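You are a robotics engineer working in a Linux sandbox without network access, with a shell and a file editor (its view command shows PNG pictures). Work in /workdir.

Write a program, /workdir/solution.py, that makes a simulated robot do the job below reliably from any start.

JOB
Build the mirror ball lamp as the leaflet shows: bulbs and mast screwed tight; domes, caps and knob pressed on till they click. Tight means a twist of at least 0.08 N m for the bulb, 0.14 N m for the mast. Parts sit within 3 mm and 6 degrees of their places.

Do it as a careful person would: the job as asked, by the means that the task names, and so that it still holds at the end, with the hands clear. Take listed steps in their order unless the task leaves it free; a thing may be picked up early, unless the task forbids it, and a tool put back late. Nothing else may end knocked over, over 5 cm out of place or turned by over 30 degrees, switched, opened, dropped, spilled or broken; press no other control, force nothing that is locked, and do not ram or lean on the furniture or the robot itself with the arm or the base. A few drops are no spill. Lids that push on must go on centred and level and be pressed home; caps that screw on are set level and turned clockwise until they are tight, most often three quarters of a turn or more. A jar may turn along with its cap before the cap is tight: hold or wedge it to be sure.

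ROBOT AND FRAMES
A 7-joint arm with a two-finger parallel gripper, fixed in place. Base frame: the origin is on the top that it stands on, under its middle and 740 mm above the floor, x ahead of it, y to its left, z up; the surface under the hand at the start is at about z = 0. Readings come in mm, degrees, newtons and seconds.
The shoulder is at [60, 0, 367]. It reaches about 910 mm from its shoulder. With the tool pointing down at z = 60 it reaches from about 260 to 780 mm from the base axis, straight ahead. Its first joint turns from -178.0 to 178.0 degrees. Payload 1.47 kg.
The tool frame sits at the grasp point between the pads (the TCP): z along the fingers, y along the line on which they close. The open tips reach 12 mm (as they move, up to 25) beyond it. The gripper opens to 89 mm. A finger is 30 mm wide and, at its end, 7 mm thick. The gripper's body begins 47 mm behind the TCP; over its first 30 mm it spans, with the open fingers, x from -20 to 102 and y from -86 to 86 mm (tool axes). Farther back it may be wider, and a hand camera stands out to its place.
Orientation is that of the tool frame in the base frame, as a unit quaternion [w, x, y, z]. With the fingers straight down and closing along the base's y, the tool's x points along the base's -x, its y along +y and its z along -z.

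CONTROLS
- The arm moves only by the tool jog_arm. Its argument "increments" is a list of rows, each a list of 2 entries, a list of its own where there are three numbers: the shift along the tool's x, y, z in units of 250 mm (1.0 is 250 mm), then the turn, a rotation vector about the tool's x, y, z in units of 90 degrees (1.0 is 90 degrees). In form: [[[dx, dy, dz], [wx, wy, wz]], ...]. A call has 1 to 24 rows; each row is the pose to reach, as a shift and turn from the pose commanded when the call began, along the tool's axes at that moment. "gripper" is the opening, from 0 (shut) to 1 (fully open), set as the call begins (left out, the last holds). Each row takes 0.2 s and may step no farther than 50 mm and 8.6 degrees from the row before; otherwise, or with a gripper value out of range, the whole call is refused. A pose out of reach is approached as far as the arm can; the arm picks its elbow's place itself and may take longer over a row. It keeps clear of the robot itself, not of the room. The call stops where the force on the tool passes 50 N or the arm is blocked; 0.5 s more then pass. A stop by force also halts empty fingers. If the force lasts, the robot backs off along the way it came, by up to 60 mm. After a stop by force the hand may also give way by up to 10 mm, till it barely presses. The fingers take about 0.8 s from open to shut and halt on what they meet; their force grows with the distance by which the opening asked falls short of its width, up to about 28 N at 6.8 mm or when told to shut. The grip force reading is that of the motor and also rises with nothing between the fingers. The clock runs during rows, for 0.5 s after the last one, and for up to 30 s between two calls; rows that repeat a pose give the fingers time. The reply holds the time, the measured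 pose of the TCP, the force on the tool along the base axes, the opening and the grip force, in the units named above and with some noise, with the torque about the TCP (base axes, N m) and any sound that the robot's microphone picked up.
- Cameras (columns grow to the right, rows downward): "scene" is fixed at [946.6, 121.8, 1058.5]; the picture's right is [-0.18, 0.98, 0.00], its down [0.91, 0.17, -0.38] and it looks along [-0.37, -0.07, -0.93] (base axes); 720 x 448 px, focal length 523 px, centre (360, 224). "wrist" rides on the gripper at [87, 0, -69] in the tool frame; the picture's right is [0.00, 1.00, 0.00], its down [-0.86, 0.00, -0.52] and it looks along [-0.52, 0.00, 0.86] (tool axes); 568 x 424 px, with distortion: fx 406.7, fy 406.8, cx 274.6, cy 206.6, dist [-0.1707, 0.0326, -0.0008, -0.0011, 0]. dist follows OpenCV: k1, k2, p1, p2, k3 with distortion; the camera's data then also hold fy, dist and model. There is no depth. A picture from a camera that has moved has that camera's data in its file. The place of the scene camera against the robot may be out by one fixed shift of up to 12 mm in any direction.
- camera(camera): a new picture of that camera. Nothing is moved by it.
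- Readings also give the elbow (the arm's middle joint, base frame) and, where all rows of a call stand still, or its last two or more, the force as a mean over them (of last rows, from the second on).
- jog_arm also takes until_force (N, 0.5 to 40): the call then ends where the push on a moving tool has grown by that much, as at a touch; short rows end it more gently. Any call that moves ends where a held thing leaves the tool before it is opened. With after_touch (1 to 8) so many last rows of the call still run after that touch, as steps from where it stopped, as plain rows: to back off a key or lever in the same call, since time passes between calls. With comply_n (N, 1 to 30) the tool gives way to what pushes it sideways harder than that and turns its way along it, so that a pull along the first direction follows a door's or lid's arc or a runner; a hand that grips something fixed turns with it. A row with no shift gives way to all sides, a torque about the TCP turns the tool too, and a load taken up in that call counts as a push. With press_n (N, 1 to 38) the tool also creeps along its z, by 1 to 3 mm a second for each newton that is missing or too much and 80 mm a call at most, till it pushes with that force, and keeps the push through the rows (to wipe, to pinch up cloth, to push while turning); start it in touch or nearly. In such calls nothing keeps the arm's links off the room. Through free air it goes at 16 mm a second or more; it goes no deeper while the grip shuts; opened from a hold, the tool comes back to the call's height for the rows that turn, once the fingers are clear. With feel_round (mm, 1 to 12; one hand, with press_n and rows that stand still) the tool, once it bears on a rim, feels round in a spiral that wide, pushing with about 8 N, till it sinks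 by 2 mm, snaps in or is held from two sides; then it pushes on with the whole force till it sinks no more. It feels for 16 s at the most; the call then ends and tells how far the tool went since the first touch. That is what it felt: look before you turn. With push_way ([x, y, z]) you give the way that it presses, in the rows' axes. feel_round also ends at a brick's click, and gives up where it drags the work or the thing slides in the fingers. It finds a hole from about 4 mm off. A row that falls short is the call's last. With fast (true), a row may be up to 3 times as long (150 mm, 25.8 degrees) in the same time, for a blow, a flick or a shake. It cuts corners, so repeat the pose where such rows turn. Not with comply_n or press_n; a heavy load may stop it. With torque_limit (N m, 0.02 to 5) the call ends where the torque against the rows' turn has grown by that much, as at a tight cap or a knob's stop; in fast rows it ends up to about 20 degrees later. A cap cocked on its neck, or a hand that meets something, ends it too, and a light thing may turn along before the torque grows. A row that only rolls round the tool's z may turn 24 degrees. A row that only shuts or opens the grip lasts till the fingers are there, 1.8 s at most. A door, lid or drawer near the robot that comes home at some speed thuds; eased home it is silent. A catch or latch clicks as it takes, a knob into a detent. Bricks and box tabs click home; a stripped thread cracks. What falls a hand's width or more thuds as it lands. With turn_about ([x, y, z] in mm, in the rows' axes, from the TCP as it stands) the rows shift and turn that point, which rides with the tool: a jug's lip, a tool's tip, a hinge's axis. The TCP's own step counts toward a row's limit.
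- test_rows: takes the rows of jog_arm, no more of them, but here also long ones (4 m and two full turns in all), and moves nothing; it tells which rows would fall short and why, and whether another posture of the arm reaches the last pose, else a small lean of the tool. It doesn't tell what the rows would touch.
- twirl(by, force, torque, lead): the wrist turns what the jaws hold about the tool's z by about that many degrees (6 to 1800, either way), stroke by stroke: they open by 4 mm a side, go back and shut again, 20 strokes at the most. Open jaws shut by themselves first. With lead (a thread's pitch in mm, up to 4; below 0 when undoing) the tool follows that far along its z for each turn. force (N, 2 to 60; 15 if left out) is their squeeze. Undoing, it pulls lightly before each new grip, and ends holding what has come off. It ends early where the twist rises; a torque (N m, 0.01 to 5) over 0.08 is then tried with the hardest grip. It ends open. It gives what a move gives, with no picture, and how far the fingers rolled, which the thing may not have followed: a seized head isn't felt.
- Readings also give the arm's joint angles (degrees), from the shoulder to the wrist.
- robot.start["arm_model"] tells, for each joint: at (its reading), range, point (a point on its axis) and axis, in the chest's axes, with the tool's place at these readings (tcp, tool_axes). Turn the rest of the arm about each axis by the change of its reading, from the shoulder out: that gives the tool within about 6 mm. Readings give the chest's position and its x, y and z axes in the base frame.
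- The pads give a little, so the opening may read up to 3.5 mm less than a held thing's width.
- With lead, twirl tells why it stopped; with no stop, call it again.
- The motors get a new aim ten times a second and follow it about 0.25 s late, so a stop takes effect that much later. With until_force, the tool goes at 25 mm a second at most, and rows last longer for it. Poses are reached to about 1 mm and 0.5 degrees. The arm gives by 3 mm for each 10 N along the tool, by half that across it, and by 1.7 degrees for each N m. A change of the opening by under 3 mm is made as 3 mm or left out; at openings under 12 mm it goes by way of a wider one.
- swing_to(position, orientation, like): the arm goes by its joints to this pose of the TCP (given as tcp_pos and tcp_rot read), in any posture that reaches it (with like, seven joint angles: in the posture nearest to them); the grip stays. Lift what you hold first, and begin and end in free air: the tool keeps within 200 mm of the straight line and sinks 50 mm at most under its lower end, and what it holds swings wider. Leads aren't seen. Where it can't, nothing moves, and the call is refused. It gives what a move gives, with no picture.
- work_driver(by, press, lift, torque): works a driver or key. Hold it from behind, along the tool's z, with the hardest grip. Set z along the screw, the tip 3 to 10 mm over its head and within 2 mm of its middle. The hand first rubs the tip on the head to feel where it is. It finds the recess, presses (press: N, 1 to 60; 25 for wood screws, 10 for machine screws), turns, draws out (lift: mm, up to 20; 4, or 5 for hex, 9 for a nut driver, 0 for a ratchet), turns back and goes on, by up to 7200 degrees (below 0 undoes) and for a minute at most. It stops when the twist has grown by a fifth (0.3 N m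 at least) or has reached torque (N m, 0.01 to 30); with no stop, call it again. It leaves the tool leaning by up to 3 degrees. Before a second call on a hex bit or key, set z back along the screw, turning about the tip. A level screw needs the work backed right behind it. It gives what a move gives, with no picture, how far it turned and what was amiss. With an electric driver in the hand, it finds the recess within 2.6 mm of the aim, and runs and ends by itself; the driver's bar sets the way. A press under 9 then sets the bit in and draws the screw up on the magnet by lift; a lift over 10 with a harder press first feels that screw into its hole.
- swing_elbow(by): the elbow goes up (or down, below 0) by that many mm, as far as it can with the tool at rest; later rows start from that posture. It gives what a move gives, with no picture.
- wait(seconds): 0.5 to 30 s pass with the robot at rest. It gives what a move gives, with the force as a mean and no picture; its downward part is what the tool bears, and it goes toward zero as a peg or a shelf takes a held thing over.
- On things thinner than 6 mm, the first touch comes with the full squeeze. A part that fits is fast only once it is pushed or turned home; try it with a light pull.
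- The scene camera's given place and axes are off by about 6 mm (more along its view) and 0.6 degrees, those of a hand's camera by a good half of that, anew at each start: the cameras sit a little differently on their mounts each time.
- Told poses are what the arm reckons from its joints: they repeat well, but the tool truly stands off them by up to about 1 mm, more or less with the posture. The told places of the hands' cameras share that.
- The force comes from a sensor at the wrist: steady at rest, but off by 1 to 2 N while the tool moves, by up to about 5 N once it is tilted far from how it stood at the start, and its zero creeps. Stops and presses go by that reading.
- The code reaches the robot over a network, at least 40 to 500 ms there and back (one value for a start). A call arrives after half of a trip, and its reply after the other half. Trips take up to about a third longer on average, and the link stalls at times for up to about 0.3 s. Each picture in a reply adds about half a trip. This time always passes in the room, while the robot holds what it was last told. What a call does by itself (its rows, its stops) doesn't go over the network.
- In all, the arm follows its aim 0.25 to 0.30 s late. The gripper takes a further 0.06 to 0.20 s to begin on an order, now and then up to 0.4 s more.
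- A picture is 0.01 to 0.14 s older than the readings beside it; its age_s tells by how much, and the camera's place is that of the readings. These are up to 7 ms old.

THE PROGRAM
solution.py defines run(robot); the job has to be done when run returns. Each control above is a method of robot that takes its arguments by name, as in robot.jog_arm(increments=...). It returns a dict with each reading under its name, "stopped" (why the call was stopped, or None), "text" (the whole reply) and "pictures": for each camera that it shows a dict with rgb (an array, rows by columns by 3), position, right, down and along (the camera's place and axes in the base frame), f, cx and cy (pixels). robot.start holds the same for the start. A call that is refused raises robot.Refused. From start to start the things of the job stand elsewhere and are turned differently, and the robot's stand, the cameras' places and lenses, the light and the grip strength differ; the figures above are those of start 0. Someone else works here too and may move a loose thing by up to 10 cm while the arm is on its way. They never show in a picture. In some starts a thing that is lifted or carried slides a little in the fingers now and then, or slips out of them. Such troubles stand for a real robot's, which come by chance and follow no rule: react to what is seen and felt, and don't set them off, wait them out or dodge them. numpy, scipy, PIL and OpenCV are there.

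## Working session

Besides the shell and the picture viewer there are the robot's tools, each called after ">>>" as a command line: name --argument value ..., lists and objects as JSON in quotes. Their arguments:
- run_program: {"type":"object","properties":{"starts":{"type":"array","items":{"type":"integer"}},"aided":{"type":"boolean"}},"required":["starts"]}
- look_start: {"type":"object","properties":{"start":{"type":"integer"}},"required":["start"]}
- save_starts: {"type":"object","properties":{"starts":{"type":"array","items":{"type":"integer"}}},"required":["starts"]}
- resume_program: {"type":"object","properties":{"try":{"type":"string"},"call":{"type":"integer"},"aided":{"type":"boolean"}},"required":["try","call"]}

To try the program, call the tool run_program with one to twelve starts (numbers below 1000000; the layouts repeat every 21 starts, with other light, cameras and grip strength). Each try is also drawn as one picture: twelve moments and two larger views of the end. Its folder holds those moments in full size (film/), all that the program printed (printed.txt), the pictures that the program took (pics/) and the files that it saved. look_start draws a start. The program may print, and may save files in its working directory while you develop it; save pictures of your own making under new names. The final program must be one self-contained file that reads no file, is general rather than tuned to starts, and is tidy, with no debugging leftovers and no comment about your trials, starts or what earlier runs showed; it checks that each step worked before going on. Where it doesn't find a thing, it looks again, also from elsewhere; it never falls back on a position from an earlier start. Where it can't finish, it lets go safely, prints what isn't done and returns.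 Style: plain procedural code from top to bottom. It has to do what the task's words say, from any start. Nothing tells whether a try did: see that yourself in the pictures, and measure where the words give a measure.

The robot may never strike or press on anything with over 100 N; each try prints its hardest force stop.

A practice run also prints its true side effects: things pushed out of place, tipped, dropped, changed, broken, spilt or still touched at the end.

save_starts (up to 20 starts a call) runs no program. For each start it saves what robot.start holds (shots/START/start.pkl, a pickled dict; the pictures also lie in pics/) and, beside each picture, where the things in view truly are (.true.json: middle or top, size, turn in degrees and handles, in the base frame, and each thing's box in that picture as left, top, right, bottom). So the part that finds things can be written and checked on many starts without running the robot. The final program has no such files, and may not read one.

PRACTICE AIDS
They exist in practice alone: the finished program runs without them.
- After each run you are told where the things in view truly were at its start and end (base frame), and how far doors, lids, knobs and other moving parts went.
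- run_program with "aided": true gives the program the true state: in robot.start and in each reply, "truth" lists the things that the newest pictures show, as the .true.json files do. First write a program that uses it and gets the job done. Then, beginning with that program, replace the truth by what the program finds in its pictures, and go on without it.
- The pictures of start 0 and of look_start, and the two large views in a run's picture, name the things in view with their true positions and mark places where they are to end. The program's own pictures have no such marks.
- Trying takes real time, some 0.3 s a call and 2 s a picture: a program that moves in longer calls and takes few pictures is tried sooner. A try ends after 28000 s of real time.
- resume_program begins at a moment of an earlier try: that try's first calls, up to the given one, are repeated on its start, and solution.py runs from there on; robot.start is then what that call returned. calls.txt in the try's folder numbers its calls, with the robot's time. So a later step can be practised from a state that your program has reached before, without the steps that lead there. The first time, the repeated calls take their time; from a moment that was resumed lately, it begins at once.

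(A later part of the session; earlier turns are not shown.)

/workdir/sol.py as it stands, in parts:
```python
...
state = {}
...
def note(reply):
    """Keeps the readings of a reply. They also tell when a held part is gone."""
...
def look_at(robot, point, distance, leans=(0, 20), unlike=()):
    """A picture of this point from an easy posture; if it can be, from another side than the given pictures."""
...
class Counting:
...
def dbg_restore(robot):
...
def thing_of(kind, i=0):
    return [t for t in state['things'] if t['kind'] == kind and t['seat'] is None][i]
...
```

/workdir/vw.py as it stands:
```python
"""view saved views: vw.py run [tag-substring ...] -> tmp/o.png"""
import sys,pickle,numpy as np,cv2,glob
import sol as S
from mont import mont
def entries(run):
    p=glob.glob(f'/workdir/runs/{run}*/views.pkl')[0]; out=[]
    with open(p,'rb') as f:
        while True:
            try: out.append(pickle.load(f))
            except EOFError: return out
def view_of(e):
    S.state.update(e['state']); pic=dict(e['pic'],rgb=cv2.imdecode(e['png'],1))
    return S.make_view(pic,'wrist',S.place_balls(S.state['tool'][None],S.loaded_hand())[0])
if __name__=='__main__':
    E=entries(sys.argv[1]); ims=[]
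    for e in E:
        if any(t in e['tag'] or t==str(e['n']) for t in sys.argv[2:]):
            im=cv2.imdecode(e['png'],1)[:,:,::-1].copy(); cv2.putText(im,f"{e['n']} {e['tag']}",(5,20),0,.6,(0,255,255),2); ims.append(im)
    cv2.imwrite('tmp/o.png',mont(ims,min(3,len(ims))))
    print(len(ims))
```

View /workdir/tmp/o.png

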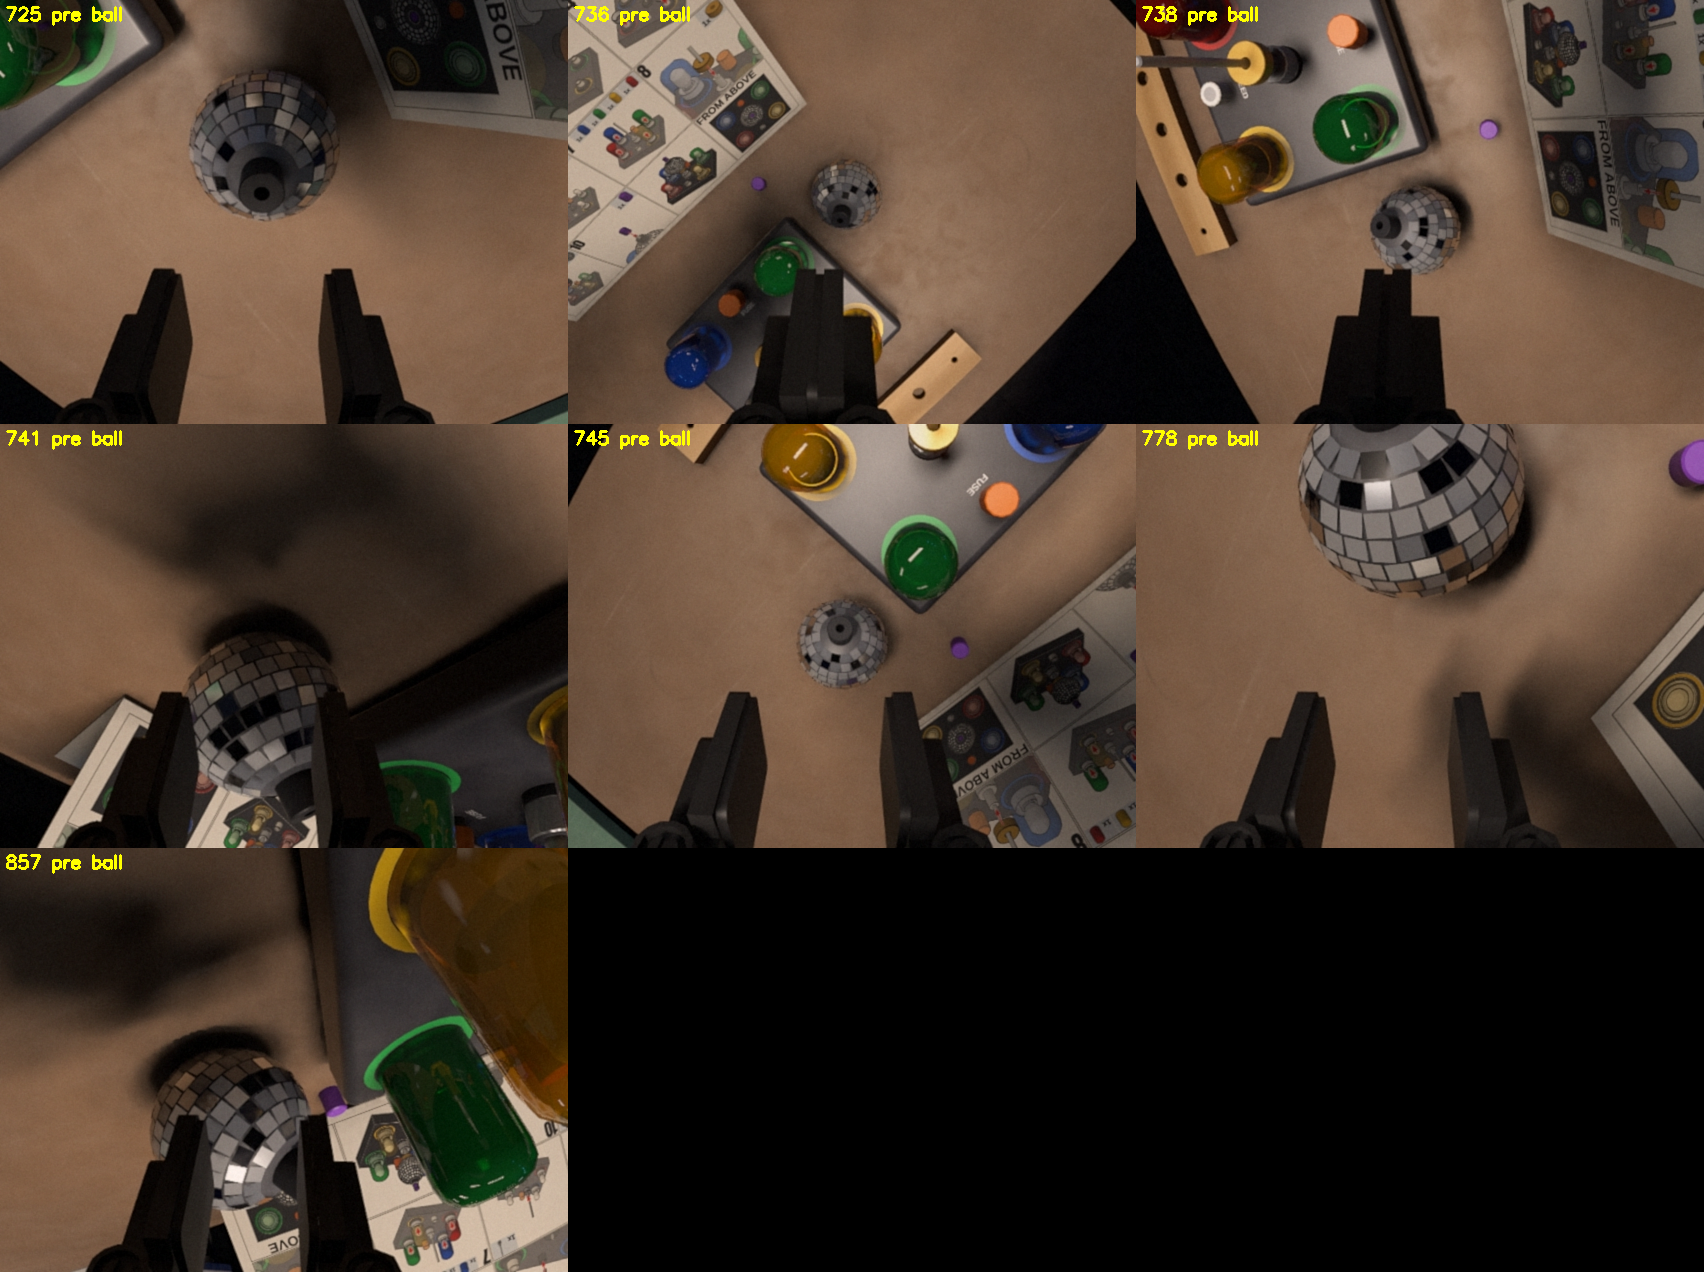

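```bash
cd /workdir && cat build.sh; cat exp.py; awk '/===== ball/{f=1} f' runs/030_start110/dbg.txt | cut -c1-200 | grep -v checkpoint | head -60
```

```text
#!/bin/bash
# usage: build.sh experiment-file [checkpoint]
cd /workdir
cat $(ls src/[a-y]*_*.py | LC_ALL=C sort) src/z_dbg.py > sol.py
cat sol.py $1 > solution.py
if [ -n "$2" ]; then echo "CKPT = '$(base64 -w0 $2)'" >> solution.py; fi
python3 -c "import ast;ast.parse(open('solution.py').read())"
STOP = 14
665|1568 ===== ball c4.3/sl20/tilt20/o18 859.8
669|1576 refit ball [1.3,0.1,-0.0] turn 0.15 score 0.61 of 0.75 err -
673|1585 grip ball 19.2 expected 20.0 F [0.6,-0.5,0.6]
674|1587 carry 1.8
675|1588    . z 160.2 F [0.6,-0.2,0.4] T [0.04,0.1,0.04] w 0.0 {'stopped': 'the held thing left the tool'}
675|1588 TROUBLE the ball slipped out of the fingers
679|1594 assign ball [0.63,0.11]
679|1594 ===== ball NONE 843.9
679|1594 rearrange NONE (0,0,14,57.8,0.0)
679|1594 rearrange NONE (0,0,14,57.8,0.0)
679|1594 TROUBLE there is no way to take the ball
683|1613 assign ball [0.63]
683|1613 ===== ball NONE 842.6
683|1613 rearrange c14.0/sl-100/tilt32/o14 (20,5,14,np.float64(20.0),0.0)
686|1629 refit ball [0.16,-0.61,-0.02] turn 5.4 score 0.46 of 0.63 err -
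686|1629 TROUBLE the ball is not where it was
690|1636 assign ball [0.58]
690|1636 ===== ball NONE 843.9
690|1636 rearrange NONE (20,5,14,np.float64(20.0),0.0)
690|1636 rearrange NONE (20,5,14,np.float64(20.0),0.0)
690|1636 TROUBLE there is no way to take the ball
694|1657 assign ball [0.62]
694|1657 ===== ball NONE 842.4
694|1657 rearrange c13.9/sl-100/tilt32/o14 (20,5,14,np.float64(20.0),0.0)
697|1674 refit ball [0.03,-0.59,-0.04] turn 3.2 score 0.46 of 0.62 err -
700|1681    . z 36.1 F [0.9,-0.6,0.8] T [0.08,0.16,0.06] w 34.0 {'stopped': 'row 7: touch'}
702|1684 grip ball 16.5 expected 20.0 F [1.0,-0.6,0.5]
703|1686    . z 75.2 F [0.8,-0.7,0.3] T [0.11,0.12,0.07] w 0.0 {'stopped': 'row 4: the held thing left the tool'}
703|1686 TROUBLE the ball slipped out of the fingers
707|1692 assign ball [0.66]
707|1692 ===== ball NONE 886.1
707|1692 rearrange c9.5/sl-80/tilt40/o14 (0,0,14,np.float64(20.0),0.0)
710|1703 refit ball [-1.1,1.8,-0.0] turn 0.51 score 0.5 of 0.66 err -
717|1716 grip ball 0.0 expected 20.0 F [-0.4,-0.3,0.7]
719|1720 TROUBLE the fingers did not close on the ball
723|1726 assign ball [0.61,0.11]
723|1726 ===== ball NONE 890.2
723|1726 rearrange c11.7/sl-90/tilt32/o14 (-20,-5,14,np.float64(20.0),0.0)
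726|1741 refit ball [-0.64,0.34,0.01] turn 0.34 score 0.45 of 0.61 err -
730|1750 grip ball 14.3 expected 20.0 F [-0.1,-0.9,0.8]
732|1753 TROUBLE the fingers did not close on the ball
736|1759 assign ball [0.59,0.12]
736|1759 ===== ball c14.4/sl80/tilt38/o18 913.7
736|1759 rearrange c9.5/sl80/tilt36/o14 (-10,-2.5,14,np.float64(20.0),0.0)
739|1770 refit ball [-2.0,-0.7,0.0] turn 1.3 score 0.44 of 0.59 err -
744|1780    . z 32.6 F [0.0,0.0,1.3] T [0.05,0.03,0.05] w 33.5 {'stopped': 'row 7: touch'}
746|1783 grip ball 0.0 expected 20.0 F [0.0,-0.9,1.0]
748|1786 TROUBLE the fingers did not close on the ball
752|1794 assign ball [0.63,0.3]
752|1794 ===== ball NONE 921.9
752|1794 rearrange c11.7/sl-80/tilt40/o14 (-10,-2.5,14,np.float64(20.0),0.0)
755|1811 refit ball [-0.54,0.89,0.0] turn 2.2 score 0.55 of 0.63 err -
762|1825 grip ball 14.3 expected 20.0 F [0.3,-0.6,-0.1]
764|1829 TROUBLE the fingers did not close on the ball
768|1835 assign ball [0.66,0.17]
768|1835 ===== ball NONE 922.8
768|1835 rearrange c12.2/sl80/tilt36/o14 (-20,-5,14,np.float64(20.0),0.0)
771|1850 refit ball [-1.8,-1.7,0.0] turn 1.6 score 0.52 of 0.66 err -
773|1857    . z 32.5 F [0.0,-1.0,1.8] T [0.05,0.06,0.08] w 33.5 {'stopped': 'row 7: touch'}
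775|1860 grip ball 0.0 expected 20.0 F [0.3,-1.1,1.0]
```

```bash
cd /workdir && cat src/e_finding.py
```

```text
# ---------------------------------------------------------------- finding things in pictures

CELL = 4.0
STAND = dict(kind="stand", pose=np.eye(4))
ON_TABLE = np.array([8, 8, 0.7, 0.2, 0.2, 8])  # How far a fit may stray: freely along the table, hardly off it.


def marks_of(kind):
    """What a big thing shows from above: (colour, height, spots in its frame, weight)."""
    if kind == "lamp":
        return [(colour, PLATE_TOP, circle((*spot, 0), radius, count)[0], weight / 4) for colour, spot in SOCKETS.items()
                for radius, count, weight in ((28, 12, 1), (38, 6, -1))]
    if kind == "rack":
        corners = np.array([(-1, -1, 0), (1, -1, 0), (1, 1, 0), (-1, 1, 0)])
        rims = [("wood", RACK_TOP, polygon(corners * [RACK_HALF[0] + more, RACK_HALF[1] + more, 0], 18)[0]
                 + [RACK_MIDDLE, 0, 0], weight) for more, weight in ((-6, 1), (6, -1))]
        holes = np.c_[RACK_HOLES, np.zeros(4)]
        return rims + [("hole", RACK_TOP, holes, 0.6), ("hole", RACK_TOP, holes + [29, 0, 0], -0.6)]
    marks = []
    for share in (0.05, 0.3, 0.55, 0.8):
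        across = np.array([-1, -0.96, -0.5, 0, 0.5, 0.96, 1]) * (LEAFLET_HALF_WIDTH - 8)
        beside = np.array([-1, 1]) * (LEAFLET_HALF_WIDTH + 10)
        marks += [("paper", share * LEAFLET_TOP, np.c_[xs, 0 * xs + share * LEAFLET_BACK, 0 * xs], weight)
                  for xs, weight in ((across, 0.25), (beside, -0.12))]
    before = np.c_[across, 0 * across - 10, 0 * across]
    return marks + [("paper", 0, before, -0.4), ("table", 0, before, 0.2)]


def overhead(views, colour, points):
    """How much of this colour the pictures show at these points, on average."""
    total, count = np.zeros(points.shape[:-1], np.float32), np.zeros(points.shape[:-1], np.float32)
    for view in views:
        pixels = project(view, points)
        seen = shown(view, pixels)
        total += seen * sample(view["colours"][colour], pixels)
        count += seen
    return total / np.maximum(count, 1)


def likely_places(views, kind):
    """A few poses on the table at which the marks of a big thing match best, and how well they do."""
    low, high = state["table"][:, :2].min(axis=0) - 60, state["table"][:, :2].max(axis=0) + 60
    xs, ys = np.meshgrid(np.arange(low[0], high[0], CELL), np.arange(low[1], high[1], CELL), indexing="ij")
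    marks, border, middle = marks_of(kind), 70, np.multiply(bounds_of(kind)[0], [1, 1, 0])
    layers = {(colour, height): np.pad(overhead(views, colour, np.dstack([xs, ys, 0 * xs + height])), border)
              for colour, height in {mark[:2] for mark in marks}}
    scores, yaws = np.full(xs.shape, -np.inf), np.zeros(xs.shape)
    for yaw in range(0, 360, 3):
        score = np.zeros(xs.shape, np.float32)
        for colour, height, spots, weight in marks:
            for i, j in np.rint((spots - middle) @ turn(UP, yaw).T / CELL).astype(int)[:, :2] + border:
                score += layers[colour, height][i:i + xs.shape[0], j:j + xs.shape[1]] * (weight / len(spots))
        yaws[score > scores] = yaw
        scores = np.maximum(scores, score)
    scores[~over_table(np.dstack([xs, ys]))] = -np.inf
    places = []
    for _ in range(5):
        best = scores.argmax()
        places.append((pose([xs.flat[best], ys.flat[best], 0], turn(UP, yaws.flat[best])) @ pose(-middle), scores.max()))
        scores[np.hypot(xs - xs.flat[best], ys - ys.flat[best]) < 45] = -np.inf
    return places


def fit_big(views, kind, frame):
    """Fits the lamp, the rack or the leaflet to the pictures, and tells how much of its edges they then show."""
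    pivot = pose(apply(frame, bounds_of(kind)[0]) * [1, 1, 0])
    frame = fit_pose(views, kind, frame, ON_TABLE, pivot, 7)
    edges, colours, shares = np.array([likeness(view, kind, frame) for view in views]).T
    edges *= 0.4 + 0.6 * ramp(colours, 0.2, 0.7)
    return frame, (edges @ shares + (edges * shares).max()) / (shares.sum() + 1.3)


def locate_big(views, kind):
    """The pose of the lamp, the rack or the leaflet, and how well its colours and edges bear that out."""
    places = likely_places(views, kind)
    DBG['places'] = places  # DBG
    if kind == "rack":
        places += [(frame @ pose([2 * RACK_MIDDLE, 0, 0], turn(UP, 180)), marks) for frame, marks in places]
    elif kind == "leaflet":  # Its print holds many edges that a fit may settle on.
        places = [(frame @ pose([x, y, 0]), marks)
                  for frame, marks in places[:3] for x in (-16, -5, 5, 16) for y in (-5, 0, 5, 10)]
    else:
        places = places[:1]
    fits = [(*fit_big(views, kind, frame), marks) for frame, marks in places]
    DBG['fits'] = fits  # DBG
    frame, edges, marks = max(fits, key=lambda fit: fit[1] * fit[2])
    dbg('big', kind, frame[:2, 3], edges, marks) if DBG['out'] else None  # DBG
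    return fit_big(views, kind, frame)[0], edges * marks


def ground_points(view, pixels, height):
    """Where the rays of these pixels meet the level plane at this height."""
    rays = cv2.undistortPoints(np.asarray(pixels, float).reshape(-1, 1, 2), view["lens"], np.array(view["dist"], float))
    rays = np.c_[rays[:, 0], np.ones(len(rays))] @ view["pose"][:3, :3].T
    return view["pose"][:3, 3] + rays * (height - view["pose"][2, 3]) / np.minimum(rays[:, 2:], -0.05)


def over_table(points, margin=0.0):
    """Whether these points are above the table, or at most that far beyond its edge."""
    edges = ConvexHull(state["table"][:, :2]).equations
    return (points[..., :2] @ edges[:, :2].T + edges[:, 2]).max(axis=-1) < margin


def over_plate(points):
    """Whether these points are above the plate of the lamp's base."""
    return (np.abs(apply(inverse(state["lamp"]["pose"]), points)[..., :2]) < PLATE_HALF).all(axis=-1)


def scan(view, kind, rise, floor, hidden, wanted):
    """Rough poses at which the picture seems to show the part resting at this rise and height, best first.

    wanted(points) tells which places count.
    """
    height = floor + middle_of(kind, resting_pose(kind, (0, 0), rise, 0))[2]
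    size = pixel_size(view, ground_points(view, view["lens"][:2, 2], height)[0])
    colour = colour_map(view, kind).astype(np.float32)
    hollow = max(PARTS[kind].get("bore", (0,))[0], 2) / size
    gate = cv2.morphologyEx(((colour > 0.5) & ~hidden).astype(np.uint8), cv2.MORPH_OPEN, np.ones((3, 3)))
    gate = (cv2.dilate(gate, np.ones((2 * int(hollow) + 1,) * 2)) > 0) & ~hidden
    stride = max(2, round(min(radius_of(kind) / 6, 3) / size))
    pixels = np.argwhere(gate[::stride, ::stride])[:, ::-1] * stride
    if not len(pixels):
        return []
    spots = ground_points(view, pixels, height)
    pixels, spots = pixels[wanted(spots)], spots[wanted(spots)]
    layers = [*np.moveaxis(cv2.GaussianBlur(view["grain"], (0, 0), 0.6 * stride), 2, 0), cv2.blur(colour, (3, 3)), 1]
    border = 250
    across, slanting, colour, visible = (np.pad(layer * ~hidden, border).astype(np.float32).ravel() for layer in layers)
    place = np.array([1, hidden.shape[1] + 2 * border])  # From a pixel to its place in these flat layers.
    yaws = [0] if abs(rise) == 90 else np.linspace(0, 360, int(max(length_of(kind), 44) * 0.55), endpoint=False)
    frames = [shifted(resting_pose(kind, (0, 0), rise, yaw), UP * floor) for yaw in yaws]
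    scores, best_yaws = np.full(len(pixels), -np.inf), np.zeros(len(pixels))
    tiles = pixels // 96 @ [1, 100]
    for tile in np.unique(tiles):
        inside = np.flatnonzero(tiles == tile)
        spot, starts = spots[inside].mean(axis=0), (pixels[inside, None] + border) @ place
        middle = project(view, spot)
        for yaw, frame in zip(yaws, frames):
            spacing = (length_of(kind) + 2 * radius_of(kind)) / 22
            points, tangents, inner = edges_of(kind, shifted(frame, spot * [1, 1, 0]), view, spacing)
            edges, normals = edge_pixels(view, points, tangents)
            edges, inner = (starts + np.rint(part - middle).astype(int).clip(-border, border) @ place
                            for part in (edges, project(view, inner[::2])))
            along = across[edges] @ doubled(normals)[:, 0] + slanting[edges] @ doubled(normals)[:, 1]
            score = (1.5 * along / (visible[edges].sum(axis=1) + 0.2 * len(points))
                     + 0.6 * colour[inner].sum(axis=1) / (visible[inner].sum(axis=1) + 0.1 * len(points)))
            better = score > scores[inside]
            scores[inside[better]], best_yaws[inside[better]] = score[better], yaw
    found = []
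    while len(scores) and scores.max() > 0.6 and len(found) < 3 + PARTS[kind]["count"]:
        best = scores.argmax()
        found.append((scores[best], shifted(resting_pose(kind, spots[best], rise, best_yaws[best]), UP * floor)))
        scores[np.linalg.norm(spots - spots[best], axis=1) < max(radius_of(kind), length_of(kind) / 3)] = 0
    return found


def share_in_view(view, hidden, kind, frame):
    return shown(view, project(view, edges_of(kind, frame, view, 1.5)[0]), hidden).mean()


def on_its_side(kind, frame):
    """Whether the part lies so that it looks nearly the same end for end."""
    return abs(frame[2, 2]) < 0.03 and kind != "bulb"


def fit_resting(views, masks, kind, frame, either_way=True):
    """Fits a part that rests on the table, or less evenly on the lamp, and tells how well the pictures then show it."""
    middle, upright = middle_of(kind, frame), abs(frame[2, 2]) > 0.95
    pivot = pose(middle, np.eye(3) if upright else axes_from(UP, frame[:3, 2]))
    spread = [6, 6, 0.2, 0.3, 0.3, 0.01] if upright else [6, 6, 0.2, 0.01, 3 if kind == "bulb" else 0.3, 10]
    if over_plate(middle):
        spread = np.maximum(spread, [0, 0, 3, 6 * upright, 6, 0])
    else:
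        resting = resting_pose(kind, middle, 90 - angle_between(frame[:3, 2], UP), 0)
        frame = shifted(frame, UP * (resting - frame)[2, 3])
    size = min(pixel_size(view, pivot[:3, 3]) for view in views)
    ways = [frame]
    if either_way and on_its_side(kind, frame):
        ways += [frame @ pose([0, 0, length_of(kind) * share], turn([1, 0, 0], 180)) for share in (0.92, 1, 1.08)]
    ways = [fit_pose(views, kind, way, spread, pivot, np.clip(4 / size, 3, 9), masks) for way in ways]
    return max([(way, match(views, masks, kind, way)) for way in ways], key=lambda fit: fit[1])


def match(views, masks, kind, frame):
    """One number for how well the pictures show the part there; the best two pictures count."""
    marks = np.array([likeness(view, kind, frame, mask) for view, mask in zip(views, masks)])
    scores = np.sort(marks[:, 0] * (0.4 + 0.6 * ramp(marks[:, 1], 0.2, 0.8)) * ramp(marks[:, 2], 0.2, 0.8))[::-1]
    return scores[0] if (marks[:, 2] > 0.7).sum() < 2 else 0.7 * scores[0] + 0.3 * scores[1]


def detect(views, kind, known, wanted, fallen, floor):
    """The poses at which the pictures show parts of this kind apart from the known things, with their match."""
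    hiding = [thing for thing in known + [STAND] if not floor or thing is not state["lamp"]]
    masks = [view["hidden"] | silhouettes(view, hiding, 2) for view in views]
    rough = [guess for view, mask in zip(views, masks) for rise in resting_rises(kind, fallen)
             for guess in scan(view, kind, rise, floor, mask, wanted)]
    fitted, tried = [], []
    for _, frame in sorted(rough, key=lambda guess: -guess[0]):
        if len(tried) < 3 + 3 * PARTS[kind]["count"] and not any(
                np.linalg.norm(middle_of(kind, frame) - middle_of(kind, other)) < 6
                and angle_between(frame[:3, 2], other[:3, 2]) < 20 for other in tried):
            tried.append(frame)
            seeing = sorted(zip(views, masks), key=lambda pair: -share_in_view(*pair, kind, frame))[:3]
            seeing = [pair for pair in seeing if share_in_view(*pair, kind, frame) > 0.3]
            fitted += [fit_resting(*zip(*seeing), kind, frame)] if seeing else []
    found = []
    for frame, score in sorted(fitted, key=lambda fit: -fit[1]):
        core = place_balls(frame[None], part_balls(kind) * [1, 1, 1, 0.5])
        if clearance(core, known + [dict(kind=kind, pose=other) for other, _ in found], table=False)[0] > 0:
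            found.append((frame, score))
    return found
```

```bash
cd /workdir && cat src/d_pictures.py
```

```text
# ---------------------------------------------------------------- pictures

TABLE_TINT = np.array([0.19, -0.20])
# Hue (degrees in the plane of log red/green and log blue/green), its spread, and the least saturation.
HUES = {"red": (-3, 28, 0.25), "orange": (-48, 17, 0.5), "yellow": (-82, 17, 0.36), "green": (-145, 40, 0.18),
        "blue": (120, 32, 0.24), "purple": (62, 28, 0.3), "tan": (-52, 24, 0.17), "pale": (-75, 36, 0.1)}


def ramp(value, low, high):
    return np.clip((value - low) / (high - low), 0, 1)


def told_camera(picture):
    axes = np.column_stack([picture["right"], picture["down"], picture["along"]])
    return pose(picture["position"], Rotation.from_matrix(axes).as_matrix())


def log_tints(picture):
    """Per pixel: log brightness, log red/green and log blue/green."""
    logs = np.log(cv2.GaussianBlur(picture["rgb"].astype(np.float32), (0, 0), 0.8) + 4)
    return np.dstack([logs.mean(axis=2), logs[..., 0] - logs[..., 1], logs[..., 2] - logs[..., 1]])


def colour_cast(pictures):
    """How far a camera's colours are off, judged by the table, which is the commonest warm colour."""
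    tints = np.vstack([log_tints(picture)[::2, ::2].reshape(-1, 3) for picture in pictures])
    warm = tints[(tints[:, 0] > 3.8) & (tints[:, 0] < 5.35) & (tints[:, 1] - tints[:, 2] > 0.22), 1:]
    counts, reds, blues = np.histogram2d(*warm.T, bins=60, range=[[-0.3, 0.9], [-0.9, 0.3]])
    i, j = np.unravel_index(cv2.GaussianBlur(counts, (0, 0), 1.5).argmax(), counts.shape)
    return np.median(warm[np.hypot(warm[:, 0] - reds[i], warm[:, 1] - blues[j]) < 0.1], axis=0) - TABLE_TINT


def make_view(picture, camera, balls):
    """A picture made ready for matching. Pixels that the given balls (the robot) cover are marked as hidden."""
    view = dict(pose=told_camera(picture), hidden=np.zeros(picture["rgb"].shape[:2], bool), dist=picture.get("dist", np.zeros(5)),
                lens=np.array([[picture["f"], 0, picture["cx"]], [0, picture.get("fy", picture["f"]), picture["cy"]],
                               [0, 0, 1.0]]))
    if camera == "wrist":
        view["tool"] = view["pose"] @ inverse(state["told_mount"])
        view["pose"] = view["tool"] @ state["camera_mount"]
    light, red, blue = np.moveaxis(log_tints(picture) - np.r_[0, state["cast"][camera]].astype(np.float32), 2, 0)
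    hue, saturation = np.degrees(np.arctan2(blue, red)), np.hypot(red, blue)
    warmth = (red * TABLE_TINT[0] + blue * TABLE_TINT[1]) / (TABLE_TINT @ TABLE_TINT)
    colours = {name: ramp(np.abs((hue - middle + 180) % 360 - 180), spread * 1.2, spread * 0.7)
               * ramp(saturation, least * 0.7, least * 1.2) * ramp(light, 2.2, 2.8)
               for name, (middle, spread, least) in HUES.items()}
    colours["grey"] = ramp(warmth, 0.75, 0.4) * ramp(saturation, 0.45, 0.3) * ramp(light, 2.9, 3.5)
    colours["table"] = ramp(np.hypot(red - TABLE_TINT[0], blue - TABLE_TINT[1]), 0.16, 0.1) * ramp(light, 3.0, 3.4)
    colours["paper"] = ramp(warmth, 1.0, 0.75) * ramp(saturation, 0.4, 0.3) * ramp(light, 4.1, 4.6)
    tan = np.maximum(colours.pop("tan"), colours.pop("pale") * ramp(light, 5.1, 5.3)) * ramp(saturation, 0.7, 0.55) + 1e-4
    around = cv2.blur(light * tan, (121, 121)) / cv2.blur(tan, (121, 121))
    colours["wood"] = tan * ramp(light - around, 0.04, 0.18)
    colours["hole"] = ramp(cv2.morphologyEx(light, cv2.MORPH_BLACKHAT, np.ones((27, 27))), 0.08, 0.3)
    view["colours"] = {name: colour.astype(np.float16) for name, colour in colours.items()}

    logs = np.log(cv2.GaussianBlur(picture["rgb"].astype(np.float32), (0, 0), 0.7) + 40)
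    view["shades"] = logs @ np.array([[0.33, 0.34, 0.33], [1.6, -1.6, 0], [0.8, 0.8, -1.6]], np.float32).T
    dx, dy = (cv2.Sobel(view["shades"], cv2.CV_32F, *order, scale=1 / 8) for order in ((1, 0), (0, 1)))
    xx, xy, yy = (cv2.GaussianBlur((a * b).sum(axis=2), (0, 0), 0.9) for a, b in ((dx, dx), (dx, dy), (dy, dy)))
    view["noise"] = np.sqrt(np.median((xx + yy)[light > 3.8])) if (light > 3.8).any() else 0.01
    view["grain"] = np.dstack([xx - yy, 2 * xy]) / (xx + yy + 0.02 ** 2 + (2 * view["noise"]) ** 2)[..., None]
    view["hidden"] = cover(view, balls)
    return view


def project(view, points):
    """Pixels of these points. Those behind the camera or far off to its side land outside the picture."""
    local = (np.asarray(points, float) - view["pose"][:3, 3]) @ view["pose"][:3, :3]
    depth = np.maximum(local[..., 2], 1e-3)
    x, y = local[..., 0] / depth, local[..., 1] / depth
    k1, k2, p1, p2, k3 = view["dist"]
    square = np.minimum(x * x + y * y, 2.0)
    radial = 1 + square * (k1 + square * (k2 + square * k3))
    bent = np.stack([x * radial + 2 * p1 * x * y + p2 * (square + 2 * x * x),
                     y * radial + 2 * p2 * x * y + p1 * (square + 2 * y * y)], axis=-1)
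    return np.clip(bent * view["lens"].diagonal()[:2] + view["lens"][:2, 2], -5000, 5000)


def pixel_size(view, point):
    return np.linalg.norm(point - view["pose"][:3, 3], axis=-1) / view["lens"][0, 0]


def cover(view, balls):
    """The mask of the pixels that these balls cover."""
    mask = np.zeros(view["hidden"].shape, np.uint8)
    depths = (balls[:, :3] - view["pose"][:3, 3]) @ view["pose"][:3, 2]
    for pixel, radius, depth in zip(project(view, balls[:, :3]), balls[:, 3], depths):
        if depth > 3 * radius:
            cv2.circle(mask, (round(pixel[0]), round(pixel[1])), round(radius * view["lens"][0, 0] / depth + 2), 1, -1)
    return mask.astype(bool)


def sample(image, pixels):
    """The nearest pixels' values; those of the border outside the picture."""
    columns, rows = np.moveaxis(np.rint(pixels).astype(int), -1, 0)
    return image[np.clip(rows, 0, image.shape[0] - 1), np.clip(columns, 0, image.shape[1] - 1)].astype(np.float32)


def shown(view, pixels, hidden=None):
    height, width = view["hidden"].shape
    inside = (pixels[..., 0] > 2) & (pixels[..., 0] < width - 3) & (pixels[..., 1] > 2) & (pixels[..., 1] < height - 3)
    return inside & (sample(view["hidden"] if hidden is None else hidden, pixels) == 0)


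# ---------------------------------------------------------------- what things look like

LAMP_CIRCLES = [(31.15, PLATE_TOP), (25.1, PLATE_TOP), (11.15, SOCKET_TOP), (7, SOCKET_TOP - 0.7)]


def circle(middle, radius, count):
    angles = np.arange(count) * 2 * np.pi / count
    spokes = np.column_stack([np.cos(angles), np.sin(angles), np.zeros(count)])
    return np.asarray(middle, float) + radius * spokes, np.cross(UP, spokes)


def polygon(corners, spacing):
    points, tangents = [], []
    for a, b in zip(np.array(corners, float), np.roll(corners, -1, axis=0)):
        count = int(np.linalg.norm(b - a) / spacing)
        points.append(a + (np.arange(count)[:, None] + 0.5) / count * (b - a))
        tangents.append(np.tile(unit(b - a), (count, 1)))
    return np.vstack(points), np.vstack(tangents)


def block(middle, half, top, foot=0.0):
    """Points along the upper and lower edges of a box."""
    corners = np.array([(-1, -1), (1, -1), (1, 1), (-1, 1)]) * half + middle
    return np.vstack([polygon(np.c_[corners, [height] * 4], 24)[0] for height in (foot, top)]
                     + [np.c_[corners, [height] * 4] for height in (foot, top)])


def pieces_of(kind):
    """Convex pieces that make up a thing, each as points in the thing's frame."""
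    if kind == "lamp":
        return [block((0, 0), PLATE_HALF, PLATE_TOP)] + [
            np.vstack([circle((*spot, height), radius, 12)[0] for height in (PLATE_TOP, top)])
            for spot, radius, top in LAMP_POSTS]
    if kind == "rack":
        return [block((RACK_MIDDLE, 0), RACK_HALF, RACK_TOP)]
    if kind == "leaflet":
        top = np.linspace((-LEAFLET_HALF_WIDTH, LEAFLET_BACK, LEAFLET_TOP), (LEAFLET_HALF_WIDTH, LEAFLET_BACK, LEAFLET_TOP), 20)
        return [np.vstack([block((0, 90), (LEAFLET_HALF_WIDTH, 90), 0), top])]
    if kind == "stand":
        return [block(STAND_MIDDLE, STAND_HALF, 100, 60)] + [
            np.vstack([circle((0, 0, height), radius, 24)[0] for height in heights])
            for radius, heights in ((102, (0, 60)), (70, (100, 300)))]
    rings = [circle((0, 0, height), radius, 20)[0] for radius, height in PARTS[kind]["outline"]]
    return [np.vstack(pair) for pair in zip(rings, rings[1:])]


def silhouettes(view, things, margin=1):
    """The mask of the pixels that these things cover, and so many more round them."""
    mask = np.zeros(view["hidden"].shape, np.uint8)
    for thing in things:
        for piece in pieces_of(thing["kind"]):
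            points = apply(thing["pose"], piece)
            points = points[(points - view["pose"][:3, 3]) @ view["pose"][:3, 2] > 15]
            if len(points) > 2:
                cv2.fillConvexPoly(mask, cv2.convexHull(np.rint(project(view, points)).astype(np.int32)), 1)
    return cv2.dilate(mask, np.ones((2 * margin + 1,) * 2)) > 0


@functools.cache
def part_edges(kind, slant, distance, spacing):
    """The edges that a part shows, in its own frame: points, tangents and points just inside.

    The eye is on the side of x, at this distance from the part's middle and this angle from its axis.
    """
    part, eye = PARTS[kind], turn([0, 1, 0], slant) @ UP * distance + UP * length_of(kind) / 2
    profile = np.array([(0, 0)] + part["outline"] + [(0, length_of(kind))], float)
    steps = np.diff(profile, axis=0)
    normals = unit(steps[:, ::-1] * [1, -1])
    distance = max(eye[0], 1e-6)
    rows = []  # radius, height, angle, tangent (outward, round, up), normal (outward, up)
    for i, (radius, height) in enumerate(profile[1:-1]):
        before, after = normals[i], normals[i + 1]
        if before[0] * after[1] - before[1] * after[0] > 0:
            count = int(2 * np.pi * radius / spacing) + 1
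            angles = np.arange(count) * 2 * np.pi / count
            faces = [n[0] * (distance * np.cos(angles) - radius) + n[1] * (eye[2] - height) > 0 for n in (before, after)]
            keep = faces[0] | faces[1] if before @ after < 0.5 else faces[0] ^ faces[1]
            rows += [(radius, height, angle, 0, 1, 0, *unit(before + after)) for angle in angles[keep]]
    for start, step, normal in zip(profile, steps, normals):
        if normal[0] > 0.2:
            cosine = (start[0] - normal[1] * (eye[2] - start[1]) / normal[0]) / distance
            count = round(np.hypot(*step) / spacing) if abs(cosine) < 1 else 0
            rows += [(*(start + step * (k + 0.5) / count), side * np.arccos(cosine), -normal[1], 0, normal[0], *normal)
                     for k in range(count) for side in (-1, 1)]
    radius, height, angle, t_out, t_round, t_up, n_out, n_up = np.array(rows).T[..., None]
    spokes = np.hstack([np.cos(angle), np.sin(angle), 0 * angle])
    points, tangents = radius * spokes + height * UP, t_out * spokes + t_round * np.cross(UP, spokes) + t_up * UP
    inner = points - (0.22 * radius + 1) * (n_out * spokes + n_up * UP)
    path = points[:, None] + unit(eye - points)[:, None] * np.array([2, 4, 7, 11, 16, 23, 32, 45])[:, None]
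    keep = (np.hypot(path[..., 0], path[..., 1]) > radius_of(kind, path[..., 2]) - 0.8).all(axis=1)
    points, tangents = points[keep], tangents[keep]
    hole = (part.get("mouth"), 0) if eye[2] < 0 else part.get("bore") if eye[2] > length_of(kind) else None
    if hole and hole[0]:
        rim, rim_tangents = circle([0, 0, hole[1]], hole[0], int(2 * np.pi * hole[0] / spacing) + 4)
        top = rim + (eye - rim) * (length_of(kind) - hole[1]) / (eye[2] - hole[1]) * (hole[1] > 0)
        keep = np.hypot(top[:, 0], top[:, 1]) < radius_of(kind) - 1
        points, tangents = np.vstack([points, rim[keep]]), np.vstack([tangents, rim_tangents[keep]])
    return points, tangents, inner


def edges_of(kind, frame, view, spacing):
    """In the base frame: edge points, their tangents, and points that should have the thing's colour."""
    if kind == "lamp":
        lines = [circle((x, y, height), radius, int(6.3 * radius / spacing)) for x, y in SOCKETS.values()
                 for radius, height in LAMP_CIRCLES]
        inner = np.zeros((0, 3))
    elif kind == "rack":
        corners = np.array([(-1, -1), (1, -1), (1, 1), (-1, 1)]) * RACK_HALF + [RACK_MIDDLE, 0]
        lines = [polygon(np.c_[corners, [RACK_TOP] * 4], spacing * 2)]
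        lines += [circle((x, y, RACK_TOP), 7.6, int(60 / spacing)) for x, y in RACK_HOLES]
        inner = (lines[0][0] - [RACK_MIDDLE, 0, 0]) * [0.95, 0.7, 1] + [RACK_MIDDLE, 0, 0]
    elif kind == "leaflet":
        half, middle = LEAFLET_HALF_WIDTH, np.array([0, LEAFLET_BACK, LEAFLET_TOP]) / 2
        lines = [polygon([(-half, 0, 0), (half, 0, 0), (half, *middle[1:] * 2), (-half, *middle[1:] * 2)], spacing * 3)]
        inner = (lines[0][0] - middle) * 0.96 + middle
    else:
        x, y, z = (view["pose"][:3, 3] - middle_of(kind, frame)) @ frame[:3, :3]
        side = max(math.hypot(x, y), 1e-9)
        slant, distance = math.degrees(math.atan2(side, z)), math.hypot(side, z)
        points, tangents, inner = part_edges(kind, 2 * round(slant / 2), 1.07 ** round(math.log(distance, 1.07)), spacing)
        frame = frame @ pose([0, 0, 0], [[x / side, -y / side, 0], [y / side, x / side, 0], [0, 0, 1]])
        lines = [(points, tangents)]
    points, tangents = (np.vstack(column) for column in zip(*lines))
    return apply(frame, points), tangents @ frame[:3, :3].T, apply(frame, inner)


def colour_map(view, kind):
    return view["colours"][PARTS[kind]["colour"] if kind in PARTS else "wood" if kind == "rack" else "paper"]


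def edge_pixels(view, points, tangents):
    pixels = project(view, points)
    along = unit(project(view, points + 0.3 * tangents) - pixels)
    return pixels, np.column_stack([along[:, 1], -along[:, 0]])


def doubled(normals):
    """Directions with their angles doubled, as the grain map holds them."""
    return np.column_stack([normals[:, 0] ** 2 - normals[:, 1] ** 2, 2 * normals[:, 0] * normals[:, 1]])


# ---------------------------------------------------------------- fitting a pose to the edges

def edge_offsets(view, points, tangents, reach, hidden=None):
    """For the visible points: the point, its normal in the picture, the pixels to the nearest clear edge, a weight."""
    pixels, normals = edge_pixels(view, points, tangents)
    seen = shown(view, pixels, hidden)
    points, pixels, normals = points[seen], pixels[seen], normals[seen]
    if not len(points):
        return points, normals, np.zeros(0), np.zeros(0)
    steps = np.arange(-reach - 1.5, reach + 1.6, 0.25)
    lines = (pixels[:, None] + normals[:, None] * steps[:, None]).astype(np.float32)
    shades = cv2.remap(view["shades"], lines[..., 0], lines[..., 1], cv2.INTER_LINEAR, borderMode=cv2.BORDER_REPLICATE)
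    slope, steps = np.linalg.norm(shades[:, 4:] - shades[:, :-4], axis=2), steps[2:-2]
    peaks = (slope >= np.roll(slope, 1, axis=1)) & (slope >= np.roll(slope, -1, axis=1)) & (np.abs(steps) <= reach)
    best = (np.sqrt(slope) * peaks * np.exp(-0.5 * (steps / reach) ** 2)).argmax(axis=1)
    strength = (slope * peaks)[np.arange(len(best)), best]
    share = np.clip(slope - 0.7 * strength[:, None], 0, None) * (np.abs(steps - steps[best, None]) < 1.1)
    offsets = (share * steps).sum(axis=1) / (share.sum(axis=1) + 1e-9)
    facing = ramp((sample(view["grain"], pixels + normals * offsets[:, None]) * doubled(normals)).sum(axis=1), 0, 0.6)
    return points, normals, offsets, facing * ramp(strength, 1.5 * view["noise"], 1.5 * view["noise"] + 0.04)


def likeness(view, kind, frame, hidden=None):
    """How well the picture shows this thing there: (edges, colour, share of it in view), each up to 1."""
    points, tangents, inner = edges_of(kind, frame, view, 1.5)
    _, _, offsets, weights = edge_offsets(view, points, tangents, 2.5, hidden)
    if len(offsets) < 8:
        return 0.0, 0.0, 0.0
    slack = 0.8 + 0.3 / pixel_size(view, frame[:3, 3])
    inner = project(view, inner)
    inner = inner[shown(view, inner, hidden)]
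    return (np.mean(weights * np.exp(-0.5 * (offsets / slack) ** 2)),
            sample(colour_map(view, kind), inner).mean() if len(inner) else 1.0, len(offsets) / len(points))


def ring_offsets(view, frame, reach, hidden):
    """The same for the middle lines of the lamp's coloured rings, which can be told from much farther off."""
    rows = []
    for colour, spot in SOCKETS.items():
        points, tangents = circle((*spot, PLATE_TOP), 28.15, 60)
        points = apply(frame, points)
        pixels, normals = edge_pixels(view, points, tangents @ frame[:3, :3].T)
        seen = shown(view, pixels, hidden)
        half_band = 2.85 / pixel_size(view, points[0])
        steps = np.linspace(-1, 1, 41) * (reach + half_band + 1)
        band = sample(view["colours"][colour], pixels[seen, None] + normals[seen, None] * steps[:, None])
        width = band.sum(axis=1) * (steps[1] - steps[0]) / (2 * half_band)
        rows.append((points[seen], normals[seen], band @ steps / (band.sum(axis=1) + 1e-6),
                     ramp(width, 0.3, 0.7) * ramp(width, 2.0, 1.6)))
    return [np.concatenate(column) for column in zip(*rows)]


def offsets_of(view, kind, frame, reach, hidden=None):
    if kind == "lamp" and reach > 3:
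        return ring_offsets(view, frame, reach, hidden)
    return edge_offsets(view, *edges_of(kind, frame, view, 1.5)[:2], reach, hidden)


def nudged(frame, twist):
    """The frame shifted (mm) and turned (degrees) in its own axes."""
    return frame @ pose(twist[:3], turn_matrix(twist[3:]))


def edge_motion(view, points, normals, frame):
    """The pixels by which the edge points move along their normals for each unit of a twist in this frame."""
    axes = frame[:3, :3].T[:, None]
    moves = np.concatenate([axes + 0 * points, np.radians(np.cross(axes, points - frame[:3, 3]))])
    return ((project(view, points + 0.1 * moves) - project(view, points)) * normals).sum(axis=2).T / 0.1


def robust_step(motion, offsets, weights, reach, moved, spread):
    """The change of the unknowns that brings the model onto the edges, held back by how far they may stray."""
    step, prior = np.zeros(len(spread)), np.diag(1 / np.square(spread))
    for scale in (reach, reach / 2, reach / 3, reach / 4):
        trust = weights / (1 + ((offsets - motion @ step) / scale) ** 2) ** 2 * 0.5
        step = np.linalg.solve(motion.T @ (motion * trust[:, None]) + prior,
                               motion.T @ (offsets * trust) - prior @ moved)
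    return step


def fit_pose(views, kind, frame, spread, pivot=None, reach=4, masks=None):
    """The pose near frame that fits the pictures. spread: how far it may stray, in the axes of pivot."""
    if pivot is None:
        pivot = pose(middle_of(kind, frame) if kind in PARTS else frame[:3, 3])
    local, moved = inverse(pivot) @ frame, np.zeros(6)
    for reach in (reach, 0.7 * reach + 0.6, 0.4 * reach + 1.2, 2, 2):
        rows = []
        for view, hidden in zip(views, masks or [None] * len(views)):
            points, normals, offsets, weights = offsets_of(view, kind, frame, reach, hidden)
            rows.append((edge_motion(view, points, normals, shifted(pivot, pivot[:3, :3] @ moved[:3])), offsets, weights))
        moved += robust_step(*(np.concatenate(column) for column in zip(*rows)), reach, moved, spread)
        frame = nudged(pivot, moved) @ local
    return frame


def calibrate(views, lamp):
    """Corrects the place of the hand's camera on its mount, from pictures of the lamp. Gives the lamp's pose."""
    spread = np.array([4, 4, 4, 0.6, 0.6, 0.6, 10, 10, 1, 0.15, 0.15, 4])
    first_mount, first_lamp, moved = state["camera_mount"], lamp, np.zeros(12)
    for reach in (14, 12, 9, 6, 4, 2.5, 2, 2):
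        rows = []
        for view in views:
            points, normals, offsets, weights = offsets_of(view, "lamp", lamp, reach)
            motion = [-edge_motion(view, points, normals, view["pose"]), edge_motion(view, points, normals, lamp)]
            rows.append((np.hstack(motion), offsets, weights))
        moved += robust_step(*(np.concatenate(column) for column in zip(*rows)), reach, moved, spread)
        state["camera_mount"], lamp = nudged(first_mount, moved[:6]), nudged(first_lamp, moved[6:])
        for view in views:
            view["pose"] = view["tool"] @ state["camera_mount"]
    return lamp
```

```bash
cd /workdir && cat > exp.py <<'EOF'
def run(robot):
    print(robot.start["text"][:900])
    robot = Counting(robot); dbg_restore(robot)
    print('ckpt', state['tool'][:3, 3], state['joints'])
    note(robot.start)
    ball = thing_of('ball')
    try:
        look_at(robot, ball['near'] * [1, 1, 0], 400, (0, 20), [])
    except Trouble as t:
        print(t)
    print(state['tool'][:3, 3], state['joints'])
EOF
./build.sh exp.py runs/030_start115/ckpt_733.pkl; PYTHONPATH=.:$PYTHONPATH python3 vw.py 030_start110 669 677 679 686 697 707 710 726 755
```

```text
9
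```

>>> resume_program --try "030_start115" --call 731

```text
start 115: the program ran to its end; ended at 1530 s after 2 calls; force stops 0; side effects: none; picture: runs/031_start115/film.png
truly, at the start (base frame, mm): lamp base middle [318.0, -389.0, 33.0], turned -45.0 degrees; reflector middle [40.0, -400.0, 8.0], turned 82.0 degrees; reflector middle [110.0, -211.0, 8.0], turned 3.0 degrees; reflector middle [62.0, -281.0, 8.0], turned 120.0 degrees; reflector middle [-2.0, -327.0, 8.0], turned -101.0 degrees; fuse middle [276.0, -594.0, 21.0], turned -45.0 degrees; collar middle [186.0, -598.0, 7.0], turned 44.0 degrees; mirror ball middle [519.0, -438.0, 45.0], turned 151.0 degrees; bulb middle [286.0, -548.0, 13.0], turned 44.0 degrees; red dome middle [283.0, -196.0, 25.0], turned 113.0 degrees; bulb middle [73.0, -470.0, 13.0], turned -150.0 degrees; yellow dome middle [489.0, -556.0, 25.0], turned -141.0 degrees; bulb middle [146.0, -342.0, 13.0], turned -148.0 degrees; green dome middle [-83.0, -262.0, 25.0], turned 93.0 degrees; bulb middle [383.0, -579.0, 13.0], turned 79.0 degrees; blue dome middle [181.0, -126.0, 25.0], turned 93.0 degrees
truly, at the end (base frame, mm): lamp base middle [311.0, -383.0, 33.0], turned -44.0 degrees; collar middle [311.0, -383.0, 99.0], turned 73.0 degrees; mirror ball middle [644.0, -533.0, 43.0], turned 31.0 degrees; red dome middle [222.0, -374.0, 78.0], turned -148.0 degrees; yellow dome middle [323.0, -471.0, 79.0], turned -145.0 degrees; green dome middle [400.0, -392.0, 78.0], turned 98.0 degrees; blue dome middle [299.0, -295.0, 78.0], turned -22.0 degrees; fuse cap middle [358.0, -334.0, 62.0], turned 151.0 degrees; speed knob middle [264.0, -432.0, 53.0], turned 134.0 degrees; mast middle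 [311.0, -383.0, 128.0], turned -144.0 degrees; tip cap middle [494.0, -355.0, 9.0], turned -9.0 degrees; leaflet middle [525.0, -192.0, 133.0], turned -48.0 degrees; bulb rack middle [193.0, -511.0, 9.0], turned -45.0 degrees
clock: 1526.5
tcp_pos: [477.8, -459.4, 235.7]
tcp_rot: [0.009, 0.725, 0.689, 0.025]
ft_force: [4.1, -0.3, -8.8]
ft_torque: [0.1, 0.37, 0.07]
width: 0.0
grasp_force: 22.3
joint angles: [-47.1, 33.3, -2.0, 86.3, 4.7, 59.5, -138.2]
elbow: [198.1, -151.0, 582.9]
chest position: [-0.4, -0.0, 367.1]
chest axes: [[1.0, -0.0005, -0.0007], [0.0005, 1.0, 0.0005], [0.0007, -0.0005, 1.0]]
heard: thud
stopped: the held thing left the tool; the commanded pose is now the measured one
ckpt [ 466.2 -459.5  205.9] [ -47.7   35.6   -2.3   87.2    4.8   58.7 -138.6]
[ 441.2 -489.   304.5] [ -65.9   48.5    7.4   52.1   20.8   95.6 -121.2]
```

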